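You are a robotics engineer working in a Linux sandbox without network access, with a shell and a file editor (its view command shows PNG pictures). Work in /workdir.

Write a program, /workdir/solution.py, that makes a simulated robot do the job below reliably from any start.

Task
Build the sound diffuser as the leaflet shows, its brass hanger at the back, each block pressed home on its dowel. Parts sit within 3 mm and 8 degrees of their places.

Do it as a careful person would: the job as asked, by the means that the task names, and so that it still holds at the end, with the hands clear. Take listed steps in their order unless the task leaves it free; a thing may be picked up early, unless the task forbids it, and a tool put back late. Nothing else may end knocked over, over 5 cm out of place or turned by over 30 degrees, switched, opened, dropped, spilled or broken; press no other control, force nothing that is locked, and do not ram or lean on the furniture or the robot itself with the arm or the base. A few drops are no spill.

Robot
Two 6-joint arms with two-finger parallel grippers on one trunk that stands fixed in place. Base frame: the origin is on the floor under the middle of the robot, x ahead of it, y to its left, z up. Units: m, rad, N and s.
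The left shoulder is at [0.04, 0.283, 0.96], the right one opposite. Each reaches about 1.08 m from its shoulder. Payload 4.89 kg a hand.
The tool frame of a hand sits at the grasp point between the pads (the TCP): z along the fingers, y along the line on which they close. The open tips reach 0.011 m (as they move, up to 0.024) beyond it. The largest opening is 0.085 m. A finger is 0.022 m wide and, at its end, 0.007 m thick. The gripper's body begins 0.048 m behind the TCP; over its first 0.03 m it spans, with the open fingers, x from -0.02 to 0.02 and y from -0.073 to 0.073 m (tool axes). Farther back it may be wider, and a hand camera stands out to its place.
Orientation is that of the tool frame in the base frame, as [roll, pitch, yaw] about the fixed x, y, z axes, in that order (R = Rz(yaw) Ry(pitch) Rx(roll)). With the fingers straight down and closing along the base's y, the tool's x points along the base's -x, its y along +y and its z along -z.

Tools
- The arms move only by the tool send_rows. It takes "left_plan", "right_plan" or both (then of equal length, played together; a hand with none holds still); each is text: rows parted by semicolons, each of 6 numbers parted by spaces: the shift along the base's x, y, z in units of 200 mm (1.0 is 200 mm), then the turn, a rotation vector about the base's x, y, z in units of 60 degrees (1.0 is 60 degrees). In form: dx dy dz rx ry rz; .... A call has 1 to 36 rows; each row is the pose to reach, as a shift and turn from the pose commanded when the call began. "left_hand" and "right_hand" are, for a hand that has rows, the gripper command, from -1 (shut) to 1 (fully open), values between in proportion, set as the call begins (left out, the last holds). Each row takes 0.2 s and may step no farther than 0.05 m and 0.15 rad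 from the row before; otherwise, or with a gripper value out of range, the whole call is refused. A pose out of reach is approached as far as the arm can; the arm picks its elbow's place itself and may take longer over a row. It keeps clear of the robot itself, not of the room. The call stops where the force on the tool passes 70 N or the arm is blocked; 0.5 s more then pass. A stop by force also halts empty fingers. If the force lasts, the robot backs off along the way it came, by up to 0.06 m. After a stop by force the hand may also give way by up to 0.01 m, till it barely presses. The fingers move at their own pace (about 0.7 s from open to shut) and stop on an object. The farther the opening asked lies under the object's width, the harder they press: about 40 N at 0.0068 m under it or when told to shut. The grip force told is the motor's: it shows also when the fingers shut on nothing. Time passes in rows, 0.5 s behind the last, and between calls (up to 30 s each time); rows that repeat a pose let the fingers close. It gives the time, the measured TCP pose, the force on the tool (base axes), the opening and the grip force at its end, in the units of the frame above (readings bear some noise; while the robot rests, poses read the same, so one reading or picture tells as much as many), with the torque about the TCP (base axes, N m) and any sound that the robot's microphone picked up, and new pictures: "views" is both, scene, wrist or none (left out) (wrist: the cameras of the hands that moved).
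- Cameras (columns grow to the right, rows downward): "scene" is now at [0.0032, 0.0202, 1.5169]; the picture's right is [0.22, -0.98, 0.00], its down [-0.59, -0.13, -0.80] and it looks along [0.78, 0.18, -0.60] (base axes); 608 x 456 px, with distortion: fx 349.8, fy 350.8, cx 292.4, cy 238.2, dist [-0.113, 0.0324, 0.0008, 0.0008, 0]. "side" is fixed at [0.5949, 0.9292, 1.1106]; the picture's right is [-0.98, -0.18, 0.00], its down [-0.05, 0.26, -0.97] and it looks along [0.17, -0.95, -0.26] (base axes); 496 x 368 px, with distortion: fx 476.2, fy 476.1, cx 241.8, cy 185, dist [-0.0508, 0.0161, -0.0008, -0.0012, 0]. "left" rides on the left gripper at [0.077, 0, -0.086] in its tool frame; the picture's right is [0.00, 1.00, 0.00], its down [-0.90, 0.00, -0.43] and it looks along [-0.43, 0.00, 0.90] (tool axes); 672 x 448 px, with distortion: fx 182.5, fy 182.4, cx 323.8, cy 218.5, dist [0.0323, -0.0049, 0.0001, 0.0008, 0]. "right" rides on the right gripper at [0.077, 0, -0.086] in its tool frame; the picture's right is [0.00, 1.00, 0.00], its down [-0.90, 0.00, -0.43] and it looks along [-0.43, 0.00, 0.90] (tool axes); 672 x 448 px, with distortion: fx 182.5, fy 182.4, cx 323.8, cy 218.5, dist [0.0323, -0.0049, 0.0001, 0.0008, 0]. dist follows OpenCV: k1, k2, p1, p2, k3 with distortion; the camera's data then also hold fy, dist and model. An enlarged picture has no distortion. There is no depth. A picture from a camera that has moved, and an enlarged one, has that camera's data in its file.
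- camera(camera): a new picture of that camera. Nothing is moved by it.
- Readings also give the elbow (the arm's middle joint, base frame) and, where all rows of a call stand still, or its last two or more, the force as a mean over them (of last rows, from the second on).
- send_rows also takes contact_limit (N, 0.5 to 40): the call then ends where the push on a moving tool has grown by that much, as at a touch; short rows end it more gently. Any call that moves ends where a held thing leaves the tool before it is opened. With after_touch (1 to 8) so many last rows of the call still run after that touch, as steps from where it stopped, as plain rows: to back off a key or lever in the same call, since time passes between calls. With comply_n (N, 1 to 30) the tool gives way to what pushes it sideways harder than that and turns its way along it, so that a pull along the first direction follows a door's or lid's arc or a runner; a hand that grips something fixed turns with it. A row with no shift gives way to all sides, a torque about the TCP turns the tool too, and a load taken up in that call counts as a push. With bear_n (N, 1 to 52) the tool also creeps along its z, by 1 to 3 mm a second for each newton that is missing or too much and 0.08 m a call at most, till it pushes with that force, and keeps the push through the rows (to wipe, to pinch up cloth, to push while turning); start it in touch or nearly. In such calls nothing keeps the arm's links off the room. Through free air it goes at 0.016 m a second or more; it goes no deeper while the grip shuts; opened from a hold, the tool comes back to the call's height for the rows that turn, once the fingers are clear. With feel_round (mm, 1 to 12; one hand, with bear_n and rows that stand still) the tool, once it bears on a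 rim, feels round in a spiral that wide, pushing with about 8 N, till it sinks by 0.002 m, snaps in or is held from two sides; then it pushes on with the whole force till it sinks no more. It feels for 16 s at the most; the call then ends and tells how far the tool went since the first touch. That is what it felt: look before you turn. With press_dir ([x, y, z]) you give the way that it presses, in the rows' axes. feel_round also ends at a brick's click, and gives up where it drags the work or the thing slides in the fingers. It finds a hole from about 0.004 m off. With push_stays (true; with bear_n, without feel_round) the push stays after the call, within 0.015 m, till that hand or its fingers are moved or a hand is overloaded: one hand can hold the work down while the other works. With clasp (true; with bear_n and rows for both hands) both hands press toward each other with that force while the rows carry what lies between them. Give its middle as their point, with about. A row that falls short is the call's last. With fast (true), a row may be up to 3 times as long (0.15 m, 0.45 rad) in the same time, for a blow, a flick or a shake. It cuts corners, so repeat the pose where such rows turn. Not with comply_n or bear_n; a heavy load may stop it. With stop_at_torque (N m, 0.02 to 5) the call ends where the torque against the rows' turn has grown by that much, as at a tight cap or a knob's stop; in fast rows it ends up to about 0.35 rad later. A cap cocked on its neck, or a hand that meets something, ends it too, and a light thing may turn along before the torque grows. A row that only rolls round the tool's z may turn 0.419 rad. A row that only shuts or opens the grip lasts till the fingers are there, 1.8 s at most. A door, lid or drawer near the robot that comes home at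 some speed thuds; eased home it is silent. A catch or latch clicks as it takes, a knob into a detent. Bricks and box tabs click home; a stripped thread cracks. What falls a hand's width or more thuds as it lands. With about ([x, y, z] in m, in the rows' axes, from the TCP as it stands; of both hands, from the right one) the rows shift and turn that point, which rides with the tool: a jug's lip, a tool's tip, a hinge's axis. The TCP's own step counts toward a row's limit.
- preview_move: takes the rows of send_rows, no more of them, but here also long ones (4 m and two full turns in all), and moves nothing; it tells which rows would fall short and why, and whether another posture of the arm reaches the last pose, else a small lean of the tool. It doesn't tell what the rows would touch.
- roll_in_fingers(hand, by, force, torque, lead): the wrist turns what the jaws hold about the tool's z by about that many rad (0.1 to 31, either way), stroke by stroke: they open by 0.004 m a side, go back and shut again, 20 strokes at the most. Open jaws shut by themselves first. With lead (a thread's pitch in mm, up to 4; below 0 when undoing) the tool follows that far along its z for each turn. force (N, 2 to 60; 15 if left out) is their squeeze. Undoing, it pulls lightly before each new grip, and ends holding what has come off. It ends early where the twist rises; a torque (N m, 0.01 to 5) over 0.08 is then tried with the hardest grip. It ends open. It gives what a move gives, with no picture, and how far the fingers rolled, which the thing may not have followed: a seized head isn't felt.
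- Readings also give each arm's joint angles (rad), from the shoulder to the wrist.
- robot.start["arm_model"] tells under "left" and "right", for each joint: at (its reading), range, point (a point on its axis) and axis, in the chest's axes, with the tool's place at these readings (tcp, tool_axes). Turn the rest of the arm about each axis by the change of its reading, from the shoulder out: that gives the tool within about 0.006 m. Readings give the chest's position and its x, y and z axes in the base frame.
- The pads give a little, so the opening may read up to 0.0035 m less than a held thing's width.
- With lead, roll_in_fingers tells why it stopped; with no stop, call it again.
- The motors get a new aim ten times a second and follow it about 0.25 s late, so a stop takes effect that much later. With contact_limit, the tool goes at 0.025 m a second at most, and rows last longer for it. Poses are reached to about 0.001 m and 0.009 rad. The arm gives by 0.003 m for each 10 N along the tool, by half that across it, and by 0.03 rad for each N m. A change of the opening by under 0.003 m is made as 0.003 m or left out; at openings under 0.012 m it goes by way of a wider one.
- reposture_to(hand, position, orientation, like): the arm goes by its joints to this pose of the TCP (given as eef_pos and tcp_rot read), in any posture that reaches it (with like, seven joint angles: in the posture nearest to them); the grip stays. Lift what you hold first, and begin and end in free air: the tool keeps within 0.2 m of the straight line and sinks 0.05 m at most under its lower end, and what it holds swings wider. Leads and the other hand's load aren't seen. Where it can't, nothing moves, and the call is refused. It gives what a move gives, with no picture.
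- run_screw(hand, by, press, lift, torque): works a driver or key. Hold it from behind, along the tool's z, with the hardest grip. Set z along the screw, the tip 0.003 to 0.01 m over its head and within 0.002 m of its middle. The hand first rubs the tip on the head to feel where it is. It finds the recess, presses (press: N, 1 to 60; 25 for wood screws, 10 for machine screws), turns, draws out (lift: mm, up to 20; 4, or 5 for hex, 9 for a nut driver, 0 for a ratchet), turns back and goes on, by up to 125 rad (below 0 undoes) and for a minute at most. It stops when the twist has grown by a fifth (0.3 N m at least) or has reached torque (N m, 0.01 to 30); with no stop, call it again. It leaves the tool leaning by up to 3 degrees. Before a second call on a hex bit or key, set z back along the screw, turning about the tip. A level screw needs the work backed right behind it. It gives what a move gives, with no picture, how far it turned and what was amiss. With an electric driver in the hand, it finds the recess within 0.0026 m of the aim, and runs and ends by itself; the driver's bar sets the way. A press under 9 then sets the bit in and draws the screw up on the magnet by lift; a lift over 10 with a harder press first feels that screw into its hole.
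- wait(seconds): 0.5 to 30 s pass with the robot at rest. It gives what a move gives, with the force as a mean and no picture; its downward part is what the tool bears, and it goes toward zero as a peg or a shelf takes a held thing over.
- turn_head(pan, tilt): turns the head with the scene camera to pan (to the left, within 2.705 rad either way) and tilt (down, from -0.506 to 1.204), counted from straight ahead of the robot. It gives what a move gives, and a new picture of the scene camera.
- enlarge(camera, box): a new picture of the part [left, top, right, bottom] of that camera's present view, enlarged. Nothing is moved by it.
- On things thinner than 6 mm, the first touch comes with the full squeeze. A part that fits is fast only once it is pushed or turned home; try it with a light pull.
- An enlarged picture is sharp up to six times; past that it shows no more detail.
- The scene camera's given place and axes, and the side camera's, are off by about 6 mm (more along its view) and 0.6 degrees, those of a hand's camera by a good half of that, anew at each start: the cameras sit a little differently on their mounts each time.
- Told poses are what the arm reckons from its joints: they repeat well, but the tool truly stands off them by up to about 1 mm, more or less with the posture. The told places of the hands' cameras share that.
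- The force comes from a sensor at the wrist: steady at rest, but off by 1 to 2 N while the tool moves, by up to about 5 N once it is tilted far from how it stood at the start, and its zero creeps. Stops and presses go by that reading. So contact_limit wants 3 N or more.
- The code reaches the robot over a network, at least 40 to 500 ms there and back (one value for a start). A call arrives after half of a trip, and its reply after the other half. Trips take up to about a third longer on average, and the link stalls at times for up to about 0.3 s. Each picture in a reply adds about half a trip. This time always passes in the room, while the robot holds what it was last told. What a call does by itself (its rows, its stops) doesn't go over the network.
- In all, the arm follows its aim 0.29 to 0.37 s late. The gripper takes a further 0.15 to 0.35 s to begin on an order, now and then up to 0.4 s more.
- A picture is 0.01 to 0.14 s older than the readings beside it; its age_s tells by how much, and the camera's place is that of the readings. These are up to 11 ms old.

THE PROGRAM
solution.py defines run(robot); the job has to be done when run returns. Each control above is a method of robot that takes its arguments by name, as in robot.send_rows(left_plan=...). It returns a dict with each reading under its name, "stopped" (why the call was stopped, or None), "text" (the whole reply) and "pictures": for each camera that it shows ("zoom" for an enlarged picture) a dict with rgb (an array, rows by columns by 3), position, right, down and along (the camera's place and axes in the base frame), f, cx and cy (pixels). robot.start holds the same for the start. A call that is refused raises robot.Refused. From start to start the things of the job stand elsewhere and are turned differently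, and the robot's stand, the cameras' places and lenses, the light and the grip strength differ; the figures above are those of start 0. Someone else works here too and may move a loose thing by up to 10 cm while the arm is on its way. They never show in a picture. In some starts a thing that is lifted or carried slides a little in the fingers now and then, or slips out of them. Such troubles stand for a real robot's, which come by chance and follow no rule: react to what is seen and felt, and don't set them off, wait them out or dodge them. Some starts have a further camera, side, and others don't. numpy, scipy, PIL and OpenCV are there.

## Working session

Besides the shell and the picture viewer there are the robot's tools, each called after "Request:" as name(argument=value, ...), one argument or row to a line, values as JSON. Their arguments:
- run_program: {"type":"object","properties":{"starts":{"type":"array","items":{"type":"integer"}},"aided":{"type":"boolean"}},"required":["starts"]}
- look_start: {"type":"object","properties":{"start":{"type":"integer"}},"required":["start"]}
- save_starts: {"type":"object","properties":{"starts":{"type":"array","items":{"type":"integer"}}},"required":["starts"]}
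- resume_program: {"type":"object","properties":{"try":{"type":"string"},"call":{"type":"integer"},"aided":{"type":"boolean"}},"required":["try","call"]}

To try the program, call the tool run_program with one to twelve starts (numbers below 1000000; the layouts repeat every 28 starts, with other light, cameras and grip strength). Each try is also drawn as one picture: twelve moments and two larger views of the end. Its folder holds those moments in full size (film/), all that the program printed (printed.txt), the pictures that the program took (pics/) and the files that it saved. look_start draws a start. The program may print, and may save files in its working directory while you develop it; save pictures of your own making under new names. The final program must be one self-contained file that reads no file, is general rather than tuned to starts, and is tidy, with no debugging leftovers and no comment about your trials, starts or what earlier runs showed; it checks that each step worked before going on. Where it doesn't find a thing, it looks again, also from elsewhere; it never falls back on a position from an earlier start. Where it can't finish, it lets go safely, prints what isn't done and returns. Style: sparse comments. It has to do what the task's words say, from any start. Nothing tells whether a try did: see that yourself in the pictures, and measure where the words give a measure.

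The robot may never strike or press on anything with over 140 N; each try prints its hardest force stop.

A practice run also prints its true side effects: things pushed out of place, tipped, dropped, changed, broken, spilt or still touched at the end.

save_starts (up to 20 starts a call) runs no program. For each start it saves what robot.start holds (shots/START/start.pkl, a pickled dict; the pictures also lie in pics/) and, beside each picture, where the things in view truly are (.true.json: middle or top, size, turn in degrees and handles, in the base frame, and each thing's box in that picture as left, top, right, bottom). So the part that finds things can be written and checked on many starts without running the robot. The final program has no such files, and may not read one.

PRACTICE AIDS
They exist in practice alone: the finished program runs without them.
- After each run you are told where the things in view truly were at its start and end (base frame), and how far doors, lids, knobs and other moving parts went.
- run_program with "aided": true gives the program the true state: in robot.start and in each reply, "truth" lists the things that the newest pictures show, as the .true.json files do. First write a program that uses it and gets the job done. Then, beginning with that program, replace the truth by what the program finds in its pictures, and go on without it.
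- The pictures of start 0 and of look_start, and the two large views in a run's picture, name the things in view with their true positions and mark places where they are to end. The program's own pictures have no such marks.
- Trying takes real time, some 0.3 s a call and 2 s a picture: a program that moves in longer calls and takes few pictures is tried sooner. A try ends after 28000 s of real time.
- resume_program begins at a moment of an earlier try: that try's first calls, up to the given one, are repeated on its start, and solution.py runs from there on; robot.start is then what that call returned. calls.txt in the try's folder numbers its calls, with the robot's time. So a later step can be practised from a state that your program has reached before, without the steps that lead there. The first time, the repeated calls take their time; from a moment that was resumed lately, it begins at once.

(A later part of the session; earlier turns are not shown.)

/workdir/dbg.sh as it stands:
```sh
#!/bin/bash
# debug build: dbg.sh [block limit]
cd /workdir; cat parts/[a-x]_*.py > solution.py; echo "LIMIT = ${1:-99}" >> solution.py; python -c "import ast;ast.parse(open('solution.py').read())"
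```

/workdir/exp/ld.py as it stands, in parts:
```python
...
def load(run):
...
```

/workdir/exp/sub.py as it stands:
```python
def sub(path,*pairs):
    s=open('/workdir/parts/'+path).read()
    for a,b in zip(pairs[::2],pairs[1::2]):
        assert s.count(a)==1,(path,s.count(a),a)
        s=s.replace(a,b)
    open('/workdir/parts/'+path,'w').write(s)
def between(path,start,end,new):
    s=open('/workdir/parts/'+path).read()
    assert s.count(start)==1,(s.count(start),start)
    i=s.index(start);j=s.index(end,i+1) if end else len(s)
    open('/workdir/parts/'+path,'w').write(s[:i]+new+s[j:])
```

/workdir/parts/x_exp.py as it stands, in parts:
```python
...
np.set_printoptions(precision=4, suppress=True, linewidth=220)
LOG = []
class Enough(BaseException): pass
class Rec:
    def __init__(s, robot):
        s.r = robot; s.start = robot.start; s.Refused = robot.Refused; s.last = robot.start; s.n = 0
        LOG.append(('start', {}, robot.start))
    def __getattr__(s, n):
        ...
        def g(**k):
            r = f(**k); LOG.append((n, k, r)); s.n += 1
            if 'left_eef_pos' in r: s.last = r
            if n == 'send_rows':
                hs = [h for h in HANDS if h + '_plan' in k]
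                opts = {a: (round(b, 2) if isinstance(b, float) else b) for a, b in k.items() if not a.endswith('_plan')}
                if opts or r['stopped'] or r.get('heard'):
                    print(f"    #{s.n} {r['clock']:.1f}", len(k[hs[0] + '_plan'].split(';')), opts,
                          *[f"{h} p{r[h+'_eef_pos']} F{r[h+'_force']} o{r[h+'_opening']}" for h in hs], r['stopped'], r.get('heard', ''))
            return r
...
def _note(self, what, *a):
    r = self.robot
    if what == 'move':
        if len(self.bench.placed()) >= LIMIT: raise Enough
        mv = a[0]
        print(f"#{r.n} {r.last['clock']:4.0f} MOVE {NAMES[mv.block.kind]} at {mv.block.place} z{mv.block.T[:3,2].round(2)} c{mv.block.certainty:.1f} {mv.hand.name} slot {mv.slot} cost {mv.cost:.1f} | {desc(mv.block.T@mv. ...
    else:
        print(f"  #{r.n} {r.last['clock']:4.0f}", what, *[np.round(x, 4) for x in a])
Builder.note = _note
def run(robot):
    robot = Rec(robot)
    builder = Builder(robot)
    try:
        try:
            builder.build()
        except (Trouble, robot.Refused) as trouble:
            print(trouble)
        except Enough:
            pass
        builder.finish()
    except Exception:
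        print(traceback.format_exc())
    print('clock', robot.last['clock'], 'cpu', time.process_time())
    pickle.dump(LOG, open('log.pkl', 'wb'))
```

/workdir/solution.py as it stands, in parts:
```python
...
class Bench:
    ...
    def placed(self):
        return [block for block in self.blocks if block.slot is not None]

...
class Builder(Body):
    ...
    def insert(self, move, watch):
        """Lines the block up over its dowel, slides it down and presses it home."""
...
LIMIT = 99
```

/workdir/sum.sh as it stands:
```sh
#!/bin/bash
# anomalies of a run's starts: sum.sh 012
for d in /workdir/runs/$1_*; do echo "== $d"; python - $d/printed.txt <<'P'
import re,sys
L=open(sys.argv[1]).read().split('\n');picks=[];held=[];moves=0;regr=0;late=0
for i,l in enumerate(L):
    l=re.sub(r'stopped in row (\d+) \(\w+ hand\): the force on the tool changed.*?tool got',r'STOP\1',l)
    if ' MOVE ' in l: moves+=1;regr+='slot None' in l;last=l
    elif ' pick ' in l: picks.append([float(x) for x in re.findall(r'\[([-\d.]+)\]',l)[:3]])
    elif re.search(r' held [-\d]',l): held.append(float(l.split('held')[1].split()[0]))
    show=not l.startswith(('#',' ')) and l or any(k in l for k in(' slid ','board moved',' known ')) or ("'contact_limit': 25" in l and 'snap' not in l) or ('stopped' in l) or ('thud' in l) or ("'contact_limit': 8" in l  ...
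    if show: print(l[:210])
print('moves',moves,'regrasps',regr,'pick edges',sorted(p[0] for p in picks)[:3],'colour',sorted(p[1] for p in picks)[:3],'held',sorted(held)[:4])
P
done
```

```bash
cd /workdir && cat exp/bench.py | head -40; cat exp/plan.py; python - <<'E'
import json,glob
t=json.load(open('/workdir/shots/3/pics/000_scene.true.json'))
print(type(t), len(t)); 
for x in (t if isinstance(t,list) else t.get('things',t))[:5]: print(x)
E
```

```text
import sys;sys.path.insert(0,'/workdir/exp')
from ld import *
det=pickle.load(open('exp/det.pkl','rb'))
ims=[];out={}
for s in STARTS:
    b,V,L,B=loadcal(s);views=V[2:];t=time.process_time()
    F=[Block(*d) for d in det[s]]
    for f in F: f.seek_hole(views,jig_boxes(B)+[g.box for g in F if g is not f])
    pl=[read_plan(v) for v in V[:2]]
    print(s,[None if p is None else ''.join('RNTD'[k] for k in p) for p in pl],hanger_at_back(V[2:],B),round(time.process_time()-t,1),'unsure',[(f.kind,round(f.certainty,1),round(f.T[2,2],1)) for f in F if f.certainty<2 or f.T[2,2]<-.7])
    low,high,wall,cl=measure_bench([V[0]]+V[2:5],B,[(f.T,f.half+.003) for f in F]+jig_boxes(B)[:5])
    print('   ',low,high,[np.round(np.r_[(inv(B)@T)[:3,3]-h,(inv(B)@T)[:3,3]+h],3)[[0,1,4]] for T,h in [wall]+cl],round(time.process_time()-t,1))
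    out[s]=dict(B=B,blocks=[(f.kind,f.T,f.certainty) for f in F],low=low,high=high,wall=wall,clutter=cl)
    if s==0:
        for v in (V[3],V[5],V[11]):
            im=bgr(v.image)
            for T,h in jig_boxes(B)[:5]+[box([*low,TABLE],[*high,TRAY],B)]: draw(im,v,apply(T,box_segments(h,.02)[0]))
            ims.append(im)
pickle.dump(out,open('exp/world.pkl','wb'))
montage('pics/m.png',ims,3)
import sys;sys.path.insert(0,'/workdir/exp')
from ld import *
W=pickle.load(open('/workdir/exp/world.pkl','rb'))
PLAN=np.array(['RNTD'.index(c) for c in 'DNTDRRTNRTTRDNDNDRTN'])
START=pickle.load(open('/workdir/shots/0/start.pkl','rb'))
def bench_of(w,shift=(0,0)):
    hands=[Hand(n,START) for n in HANDS]
    S=pose(p=[*shift,0])
    b=Bench(hands,S@w['B'],PLAN)
    b.tray=box([*w['low'],TABLE],[*w['high'],TRAY],b.board);b.surroundings=b.fences()+[(S@T,h) for T,h in [w['wall'],*w['clutter']]]
    b.blocks=[Block(k,S@T) for k,T,c in w['blocks']]
    return b
def desc(T):
    return f"lean {np.degrees(np.arccos(-T[2,2])):3.0f} head {np.degrees(np.arctan2(T[1,2],T[0,2])):4.0f} cam {'top' if T[2,0]>0 else 'und'}"
def play(b,verbose=True):
    n=0;tt=0
    for kind in range(4):
        k=0
        while b.open_slots(kind):
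            t=time.process_time();m=b.next_move(kind);t=time.process_time()-t;tt+=t
            k+=1
            if m is None or k>16: return f'FAIL kind {kind} left {len(b.open_slots(kind))} {m is None}',n,tt
            if verbose:
                low=tip_corners(m.grasp,WIDTH)[:,2]
                print(f"  {NAMES[m.block.kind]:8}#{b.blocks.index(m.block):2} {m.hand.name:5} slot {m.slot} cost {m.cost:5.1f} | {desc(m.block.T@m.grasp)} -> {desc(m.target@m.grasp)} depth {(m.block.half[2]-low.min())*1e3:.0f} t {t:.2f}", '' if m.slot is not None else (np.round((inv(b.board)@m.target)[:3,3],2),np.round(m.target[:3,2],1)))
            m.block.T=m.target;m.block.slot=m.slot;m.hand.aim=m.target@m.grasp
            n+=m.slot is None
    return 'ok',n,tt
if __name__=='__main__':
    t=time.process_time();print([len(grasps(k)[0]) for k in range(4)],time.process_time()-t)
    for s in [int(a) for a in sys.argv[1:]] or W:
        print(s,W[s]['B'][:2,3],play(bench_of(W[s]),len(sys.argv)>1))
<class 'dict'> 2
{'name': 'diffuser block', 'centre': [0.778, -0.093, 0.773], 'size': [0.038, 0.038, 0.05], 'yaw': 119.0, 'tilt': 90, 'foot_top_z': [0.754, 0.792], 'box': [336, 237, 355, 257]}
{'name': 'diffuser block', 'centre': [0.921, -0.125, 0.799], 'size': [0.038, 0.038, 0.09], 'yaw': -92.0, 'tilt': 0, 'foot_top_z': [0.754, 0.844], 'box': [348, 203, 361, 226]}
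{'name': 'diffuser block', 'centre': [0.812, 0.026, 0.769], 'size': [0.038, 0.038, 0.03], 'yaw': -150.0, 'tilt': 0, 'foot_top_z': [0.754, 0.784], 'box': [305, 232, 319, 247]}
{'name': 'diffuser block', 'centre': [0.858, -0.116, 0.773], 'size': [0.038, 0.038, 0.07], 'yaw': 138.0, 'tilt': 90, 'foot_top_z': [0.754, 0.792], 'box': [340, 222, 362, 240]}
{'name': 'diffuser block', 'centre': [0.706, -0.114, 0.764], 'size': [0.038, 0.038, 0.05], 'yaw': 110.0, 'tilt': 90, 'foot_top_z': [0.745, 0.783], 'box': [343, 255, 362, 274]}
```

```bash
cd /workdir && ./sum.sh 012 2>&1 | cut -c1-170
```

```text
== /workdir/runs/012_start0
  #25   32 known [5 5 5 5] [5 5 5 5]
    #190 408.9 6 {'contact_limit': 12} left p[0.9446, 0.1302, 0.9144] F[-0.1, 1.0, 0.9] o0.0381 STOP5 
  #193  411 slid 0.7173 [ 0.0001  0.0002 -0.0001] [ 0.0014 -0.001   0.0014]
    #194 415.4 6 {'contact_limit': 12} left p[0.9447, 0.1299, 0.9144] F[0.0, 0.2, 1.2] o0.0381 STOP5 
    #198 421.4 6 {'contact_limit': 12} left p[0.9452, 0.1301, 0.9144] F[-0.1, 0.3, 1.8] o0.0381 STOP5 
  #201  423 slid 0.617 [-0.0002  0.0004  0.0001] [-0.0075 -0.0006  0.0006]
    #202 428.0 6 {'contact_limit': 12} left p[0.9442, 0.1307, 0.9142] F[-0.2, 0.7, 1.9] o0.0381 STOP5 
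a brown block wouldn't go onto its dowel; looking again
  #224  466 known [0 0 0 0] [5 5 5 5]
Done: all blocks are pressed home.
clock 592.0 cpu 41.53991288
moves 21 regrasps 0 pick edges [0.6694, 0.6746, 0.7117] colour [0.8, 0.8, 0.8] held [0.6165, 0.6392, 0.6714, 0.6742]
== /workdir/runs/012_start13
  #25   32 known [5 5 5 5] [5 5 5 5]
  #37   69 board moved [0.9391 0.1487 0.77  ]
    #85 161.8 4 {'contact_limit': 8} left p[0.7787, 0.0106, 0.8194] F[-1.5, -1.5, 3.5] o0.048 STOP4 
the fingers met something on their way down; looking again
  #104  192 known [0 1 0 1] [5 5 5 5]
  #131  264 board moved [0.9422 0.1486 0.77  ]
    #139 288.0 28 {} left p[0.7429, 0.0878, 0.8573] F[-1.3, -1.5, 1.6] o0.0 right p[0.8816, 0.0042, 0.9086] F[-3.2, 0.0, 1.9] o0.0485 stopped in row 10 (left hand): the h
a move was stopped (stopped in row 10 (left hand): the held thing left the tool; the commanded pose is now the measured one); looking again
  #159  320 known [0 1 0 0] [5 5 5 5]
    #164 336.9 27 {} left p[0.7424, 0.1239, 0.8524] F[-1.5, -1.2, 3.0] o0.0112 right p[0.8818, 0.0034, 0.9082] F[-3.7, 0.1, 1.8] o0.0485 stopped in row 12 (left hand): th
a move was stopped (stopped in row 12 (left hand): the held thing left the tool; the commanded pose is now the measured one); looking again
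  #184  369 known [0 1 0 0] [5 5 5 5]
  #193  398 slid 0.8342 [-0.0025 -0.0007  0.0052] [-0.0029 -0.0229 -0.0019]
    #216 453.3 13 {} left p[0.819, 0.4054, 0.8514] F[-0.2, -0.4, -0.4] o0.0 right p[0.7594, -0.4507, 1.0491] F[-0.2, 0.1, 0.5] o0.048 stopped in row 6 (left hand): the he
a move was stopped (stopped in row 6 (left hand): the held thing left the tool; the commanded pose is now the measured one); looking again
  #236  484 known [0 0 1 0] [5 5 5 5]
    #241 501.3 14 {} left p[0.795, 0.2355, 0.8592] F[-0.2, -0.7, -0.4] o0.0 right p[0.7031, -0.1129, 0.9331] F[-1.5, -0.4, 1.1] o0.048 stopped in row 10 (left hand): the 
a move was stopped (stopped in row 10 (left hand): the held thing left the tool; the commanded pose is now the measured one); looking again
  #261  533 known [0 0 1 0] [5 5 5 5]
Done: all blocks are pressed home.
clock 865.1 cpu 70.778441965
moves 29 regrasps 6 pick edges [0.4442, 0.646, 0.6723] colour [0.4174, 0.6477, 0.751] held [0.3067, 0.6848, 0.7134, 0.7316]
== /workdir/runs/012_start18
  #25   32 known [5 5 5 5] [5 5 5 5]
a red block is no longer where it was; looking again
  #51   86 known [1 0 0 0] [5 5 5 5]
    #247 536.8 6 {'contact_limit': 12} right p[0.9904, -0.0872, 0.9387] F[2.9, 0.5, 1.2] o0.0381 STOP3 
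Done: all blocks are pressed home.
clock 625.7 cpu 40.580753214
moves 25 regrasps 4 pick edges [0.2619, 0.6911, 0.7017] colour [0.0, 0.8, 0.8] held [0.6569, 0.6584, 0.67, 0.6994]
== /workdir/runs/012_start5
  #25   30 known [5 5 5 5] [5 5 5 5]
  #87  164 slid 0.5923 [-0.0005 -0.0011  0.0001] [0.0101 0.0139 0.0027]
a natural block is no longer where it was; looking again
  #111  202 known [0 1 0 0] [5 5 5 5]
    #179 362.7 5 {'contact_limit': 12} right p[0.9088, -0.1308, 0.8596] F[-0.4, 0.1, -0.1] o0.038 STOP5 
    #207 421.9 25 {} left p[0.907, 0.1326, 0.9747] F[1.3, -0.3, 2.0] o0.0476 right p[0.7628, -0.3153, 0.9214] F[-0.6, -0.3, 1.4] o0.0 stopped in row 13 (right hand): the 
a move was stopped (stopped in row 13 (right hand): the held thing left the tool; the commanded pose is now the measured one); looking again
  #227  450 known [0 0 1 0] [5 5 5 5]
Done: all blocks are pressed home.
clock 603.4 cpu 47.216247976
moves 24 regrasps 2 pick edges [0.087, 0.6549, 0.7059] colour [0.6, 0.8, 0.8] held [0.5913, 0.6886, 0.6906, 0.695]
```

```bash
cd /workdir && grep -nE "MOVE|left the tool|slid|the h" runs/012_start13/printed.txt | cut -c1-190 | sed -n 4,32p; echo; grep -nE -B6 "left the tool; the commanded pose is now the measured one $" runs/012_start5/printed.txt | cut -c1-200; python - <<'E'
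import json,glob
import numpy as np
CEN={0:(.89,.05),1:(.94,.05),2:(.89,.1),3:(.94,.05),4:(.94,.1),5:(.89,-.05),6:(.89,.1),7:(.94,0),8:(.94,.15),9:(.94,0),10:(.89,.05),11:(.94,0),12:(.94,.1),13:(.94,.15),14:(.89,-.05),15:(.89,0),16:(.94,.1),17:(.89,.1),18:(.94,-.05),19:(.94,.05),20:(.89,.05),21:(.94,.1),22:(.94,0),23:(.89,0),24:(.89,.05),25:(.89,.15),26:(.89,.1),27:(.89,0)}
rows=[]
for s in range(28):
    seen={}
    for f in glob.glob(f'/workdir/shots/{s}/pics/*.true.json'):
        for x in json.load(open(f))['things']:
            if x['name']=='diffuser block': seen[tuple(x['centre'])]=x
    for c,x in seen.items():
        if x['tilt']>5 and c[0]>.9: rows.append((c[0],s,round(c[0]-CEN[s][0],3),round(c[1]-CEN[s][1],3),x['size'][2],x['yaw'],x['tilt']))
for r in sorted(rows)[::-1]: print(r)
E
```

```text
40:#60  114 MOVE red at [0.7811 0.288  0.7682] z[ 0.02 -0.01  1.  ] c10.0 left slot 11 cost 3.1 | lean   1 head  165 cam top -> lean   0 head    0 cam und
50:#70  132 MOVE red at [0.7756 0.366  0.7685] z[ 0.03 -0.03  1.  ] c10.0 left slot 17 cost 2.9 | lean   3 head  127 cam top -> lean   0 head    0 cam und
60:#82  155 MOVE natural at [0.7823 0.0073 0.7786] z[-0. -0.  1.] c8.0 left slot 1 cost 3.2 | lean  30 head   -1 cam und -> lean  30 head    0 cam und
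78:#104  192 MOVE natural at [0.7948 0.0654 0.7788] z[0.   0.01 1.  ] c8.0 left slot 1 cost 3.5 | lean  30 head    6 cam und -> lean  30 head    0 cam und
88:#114  221 MOVE natural at [ 0.7827 -0.0619  0.7807] z[-0.  0.  1.] c16.0 left slot 7 cost 4.6 | lean  15 head   -5 cam und -> lean  15 head    0 cam und
98:#124  248 MOVE natural at [ 0.7201 -0.1338  0.7654] z[ 0.22  0.97 -0.03] c3.9 left slot 13 cost 5.9 | lean  54 head -103 cam top -> lean  38 head    0 cam und
109:#134  272 MOVE natural at [0.7157 0.0673 0.7633] z[-0.83 -0.55 -0.  ] c6.7 left slot 15 cost 8.3 | lean  38 head   34 cam top -> lean  52 head    0 cam und
113:    #139 288.0 28 {} left p[0.7429, 0.0878, 0.8573] F[-1.3, -1.5, 1.6] o0.0 right p[0.8816, 0.0042, 0.9086] F[-3.2, 0.0, 1.9] o0.0485 stopped in row 10 (left hand): the held thing left t
114:a move was stopped (stopped in row 10 (left hand): the held thing left the tool; the commanded pose is now the measured one); looking again
130:#159  320 MOVE natural at [0.6851 0.0665 0.7644] z[-0.83  0.56 -0.01] c4.0 left slot 15 cost 6.3 | lean  38 head  -34 cam top -> lean  52 head    0 cam und
134:    #164 336.9 27 {} left p[0.7424, 0.1239, 0.8524] F[-1.5, -1.2, 3.0] o0.0112 right p[0.8818, 0.0034, 0.9082] F[-3.7, 0.1, 1.8] o0.0485 stopped in row 12 (left hand): the held thing lef
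135:a move was stopped (stopped in row 12 (left hand): the held thing left the tool; the commanded pose is now the measured one); looking again
151:#186  380 MOVE natural at [0.8376 0.3014 0.7718] z[-0.99  0.16 -0.02] c20.7 left slot 15 cost 8.3 | lean  46 head   -9 cam top -> lean  45 head    0 cam und
158:  #193  398 slid 0.8342 [-0.0025 -0.0007  0.0052] [-0.0029 -0.0229 -0.0019]
165:#199  408 MOVE natural at [0.689  0.0939 0.7637] z[-0.84 -0.55 -0.01] c2.7 right slot 19 cost 7.5 | lean  45 head   33 cam und -> lean  45 head    0 cam top
175:#211  440 MOVE teal at [0.8242 0.445  0.7718] z[-0.73  0.68 -0.03] c9.4 left slot None cost 9.3 | lean   6 head  139 cam und -> lean   8 head   90 cam und
179:    #216 453.3 13 {} left p[0.819, 0.4054, 0.8514] F[-0.2, -0.4, -0.4] o0.0 right p[0.7594, -0.4507, 1.0491] F[-0.2, 0.1, 0.5] o0.048 stopped in row 6 (left hand): the held thing left th
180:a move was stopped (stopped in row 6 (left hand): the held thing left the tool; the commanded pose is now the measured one); looking again
196:#236  484 MOVE teal at [0.861  0.3648 0.7719] z[ 0.66  0.75 -0.02] c6.9 left slot None cost 10.1 | lean  14 head   40 cam und -> lean  15 head   90 cam und
200:    #241 501.3 14 {} left p[0.795, 0.2355, 0.8592] F[-0.2, -0.7, -0.4] o0.0 right p[0.7031, -0.1129, 0.9331] F[-1.5, -0.4, 1.1] o0.048 stopped in row 10 (left hand): the held thing left 
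201:a move was stopped (stopped in row 10 (left hand): the held thing left the tool; the commanded pose is now the measured one); looking again
217:#261  533 MOVE teal at [ 0.8073 -0.1645  0.7735] z[ 0.98 -0.19  0.02] c12.0 right slot None cost 11.9 | lean  16 head  -13 cam und -> lean  15 head   90 cam und
223:#268  557 MOVE teal at [0.7841 0.1758 0.771 ] z[-0.01  1.    0.  ] c14.0 left slot 2 cost 6.3 | lean  45 head  -90 cam top -> lean  45 head    0 cam und
233:#278  580 MOVE teal at [0.8106 0.4436 0.7688] z[-0.68  0.73 -0.  ] c4.0 left slot None cost 8.8 | lean   1 head   27 cam und -> lean   0 head    0 cam und
239:#285  599 MOVE teal at [0.8582 0.0003 0.7716] z[-1.    0.03  0.01] c32.1 left slot 6 cost 9.9 | lean  45 head   -1 cam top -> lean  45 head    0 cam und
249:#295  624 MOVE teal at [ 0.87   -0.1034  0.7742] z[-0.92  0.38 -0.04] c28.5 left slot 9 cost 6.8 | lean  55 head  -22 cam und -> lean  38 head    0 cam top
259:#305  647 MOVE teal at [0.8303 0.3108 0.7709] z[ 0.39  0.92 -0.02] c4.2 left slot None cost 6.3 | lean   6 head   70 cam top -> lean   8 head   90 cam top
265:#312  661 MOVE teal at [0.7835 0.2958 0.771 ] z[-0.01  1.    0.  ] c4.2 left slot 10 cost 6.8 | lean  52 head  -90 cam top -> lean  38 head    0 cam und
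275:#322  688 MOVE teal at [0.7841 0.1758 0.771 ] z[-0.01  1.    0.  ] c5.0 left slot 18 cost 7.0 | lean  52 head  -90 cam top -> lean  38 head    0 cam und

(0.995, 8, 0.055, -0.209, 0.09, 18.0, 90)
(0.993, 19, 0.053, -0.177, 0.09, -49.0, 90)
(0.993, 3, 0.053, -0.217, 0.09, 43.0, 90)
(0.979, 21, 0.039, -0.202, 0.09, -116.0, 90)
(0.978, 13, 0.038, -0.148, 0.09, -2.0, 90)
(0.972, 16, 0.032, -0.198, 0.09, -155.0, 90)
(0.971, 16, 0.031, -0.262, 0.09, -136.0, 90)
(0.969, 12, 0.029, -0.257, 0.09, -81.0, 90)
(0.967, 18, 0.027, -0.166, 0.09, -118.0, 90)
(0.965, 13, 0.025, -0.268, 0.09, 119.0, 90)
(0.96, 9, 0.02, -0.172, 0.09, 16.0, 90)
(0.959, 4, 0.019, -0.291, 0.09, 71.0, 90)
(0.946, 16, 0.006, 0.153, 0.09, -15.0, 90)
(0.941, 19, 0.001, -0.275, 0.09, 73.0, 90)
(0.94, 21, 0.0, 0.291, 0.09, 7.0, 90)
(0.938, 11, -0.002, -0.286, 0.09, -89.0, 90)
(0.938, 9, -0.002, -0.289, 0.09, 169.0, 90)
(0.938, 7, -0.002, 0.259, 0.09, 161.0, 90)
(0.937, 7, -0.003, 0.187, 0.09, -27.0, 90)
(0.937, 4, -0.003, -0.178, 0.09, 146.0, 90)
(0.934, 14, 0.044, -0.175, 0.09, -57.0, 90)
(0.932, 18, -0.008, 0.155, 0.09, 35.0, 90)
(0.929, 4, -0.011, 0.23, 0.09, 8.0, 90)
(0.926, 7, -0.014, -0.282, 0.09, -61.0, 90)
(0.922, 27, 0.032, -0.168, 0.09, -81.0, 90)
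(0.922, 16, -0.018, 0.291, 0.09, 110.0, 90)
(0.921, 22, -0.019, 0.233, 0.09, 148.0, 90)
(0.92, 10, 0.03, -0.261, 0.09, -175.0, 90)
(0.918, 25, 0.028, -0.26, 0.09, 45.0, 90)
(0.918, 11, -0.022, -0.156, 0.09, 12.0, 90)
(0.916, 24, 0.026, -0.286, 0.09, -157.0, 90)
(0.916, 1, -0.024, -0.28, 0.09, 84.0, 90)
(0.909, 21, -0.031, 0.188, 0.09, 63.0, 90)
(0.907, 23, 0.017, -0.153, 0.09, 165.0, 90)
(0.907, 20, 0.017, -0.238, 0.09, 14.0, 90)
(0.907, 18, -0.033, -0.289, 0.09, 65.0, 90)
(0.905, 8, -0.035, -0.284, 0.07, 3.0, 90)
(0.904, 15, 0.014, -0.219, 0.09, -38.0, 90)
(0.904, 10, 0.014, -0.165, 0.09, -177.0, 90)
(0.903, 24, 0.013, -0.148, 0.09, -13.0, 90)
(0.901, 14, 0.011, -0.244, 0.09, 37.0, 90)
```

```bash
cd /workdir && python - <<'E'
import sys;sys.path.insert(0,'exp')
from sub import *
sub('x_exp.py',"LOG = []\n","""LOG = []
import builtins, io
DBG = io.StringIO()
def dprint(*a): builtins.print(*a, file=DBG)
def print(*a): builtins.print(*a); dprint(*a)
""",
'''                    print(f"    #{s.n}''','''                    dprint(f"    #{s.n}''',
'''        if len(self.bench.placed()) >= LIMIT: raise Enough
''','''        b = self.bench
        WORLD or WORLD.update(B=b.board, blocks=[(x.kind, x.T, x.certainty) for x in b.blocks], tray=b.tray, sur=b.surroundings, plan=b.plan)
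        if len(self.bench.placed()) >= LIMIT: raise Enough
''',
'''        print(f"#{r.n} {r.last''','''        dprint(f"#{r.n} {r.last''',
'''        print(f"  #{r.n}''','''        dprint(f"  #{r.n}''',
"class Enough","WORLD = {}\nclass Enough",
"    pickle.dump(LOG, open('log.pkl', 'wb'))","    pickle.dump(LOG, open('log.pkl', 'wb')); pickle.dump(WORLD, open('world.pkl', 'wb')); open('debug.txt', 'w').write(DBG.getvalue())")
E
sed -i 's#python - $d/printed.txt#f=$d/debug.txt; [ -f $f ] || f=$d/printed.txt; python - $f#' sum.sh; ./dbg.sh 0; tail -20 solution.py; df -h /workdir | tail -1; du -sh runs
```

```text
        dprint(f"#{r.n} {r.last['clock']:4.0f} MOVE {NAMES[mv.block.kind]} at {mv.block.place} z{mv.block.T[:3,2].round(2)} c{mv.block.certainty:.1f} {mv.hand.name} slot {mv.slot} cost {mv.cost:.1f} | {desc(mv.block.T@mv.grasp)} -> {desc(mv.target@mv.grasp)}")
    else:
        dprint(f"  #{r.n} {r.last['clock']:4.0f}", what, *[np.round(x, 4) for x in a])
Builder.note = _note
def run(robot):
    robot = Rec(robot)
    builder = Builder(robot)
    try:
        try:
            builder.build()
        except (Trouble, robot.Refused) as trouble:
            print(trouble)
        except Enough:
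            pass
        builder.finish()
    except Exception:
        print(traceback.format_exc())
    print('clock', robot.last['clock'], 'cpu', time.process_time())
    pickle.dump(LOG, open('log.pkl', 'wb')); pickle.dump(WORLD, open('world.pkl', 'wb')); open('debug.txt', 'w').write(DBG.getvalue())
LIMIT = 0
/dev/vda        252G  3.0G   79G   4% /
1.3G	runs
```

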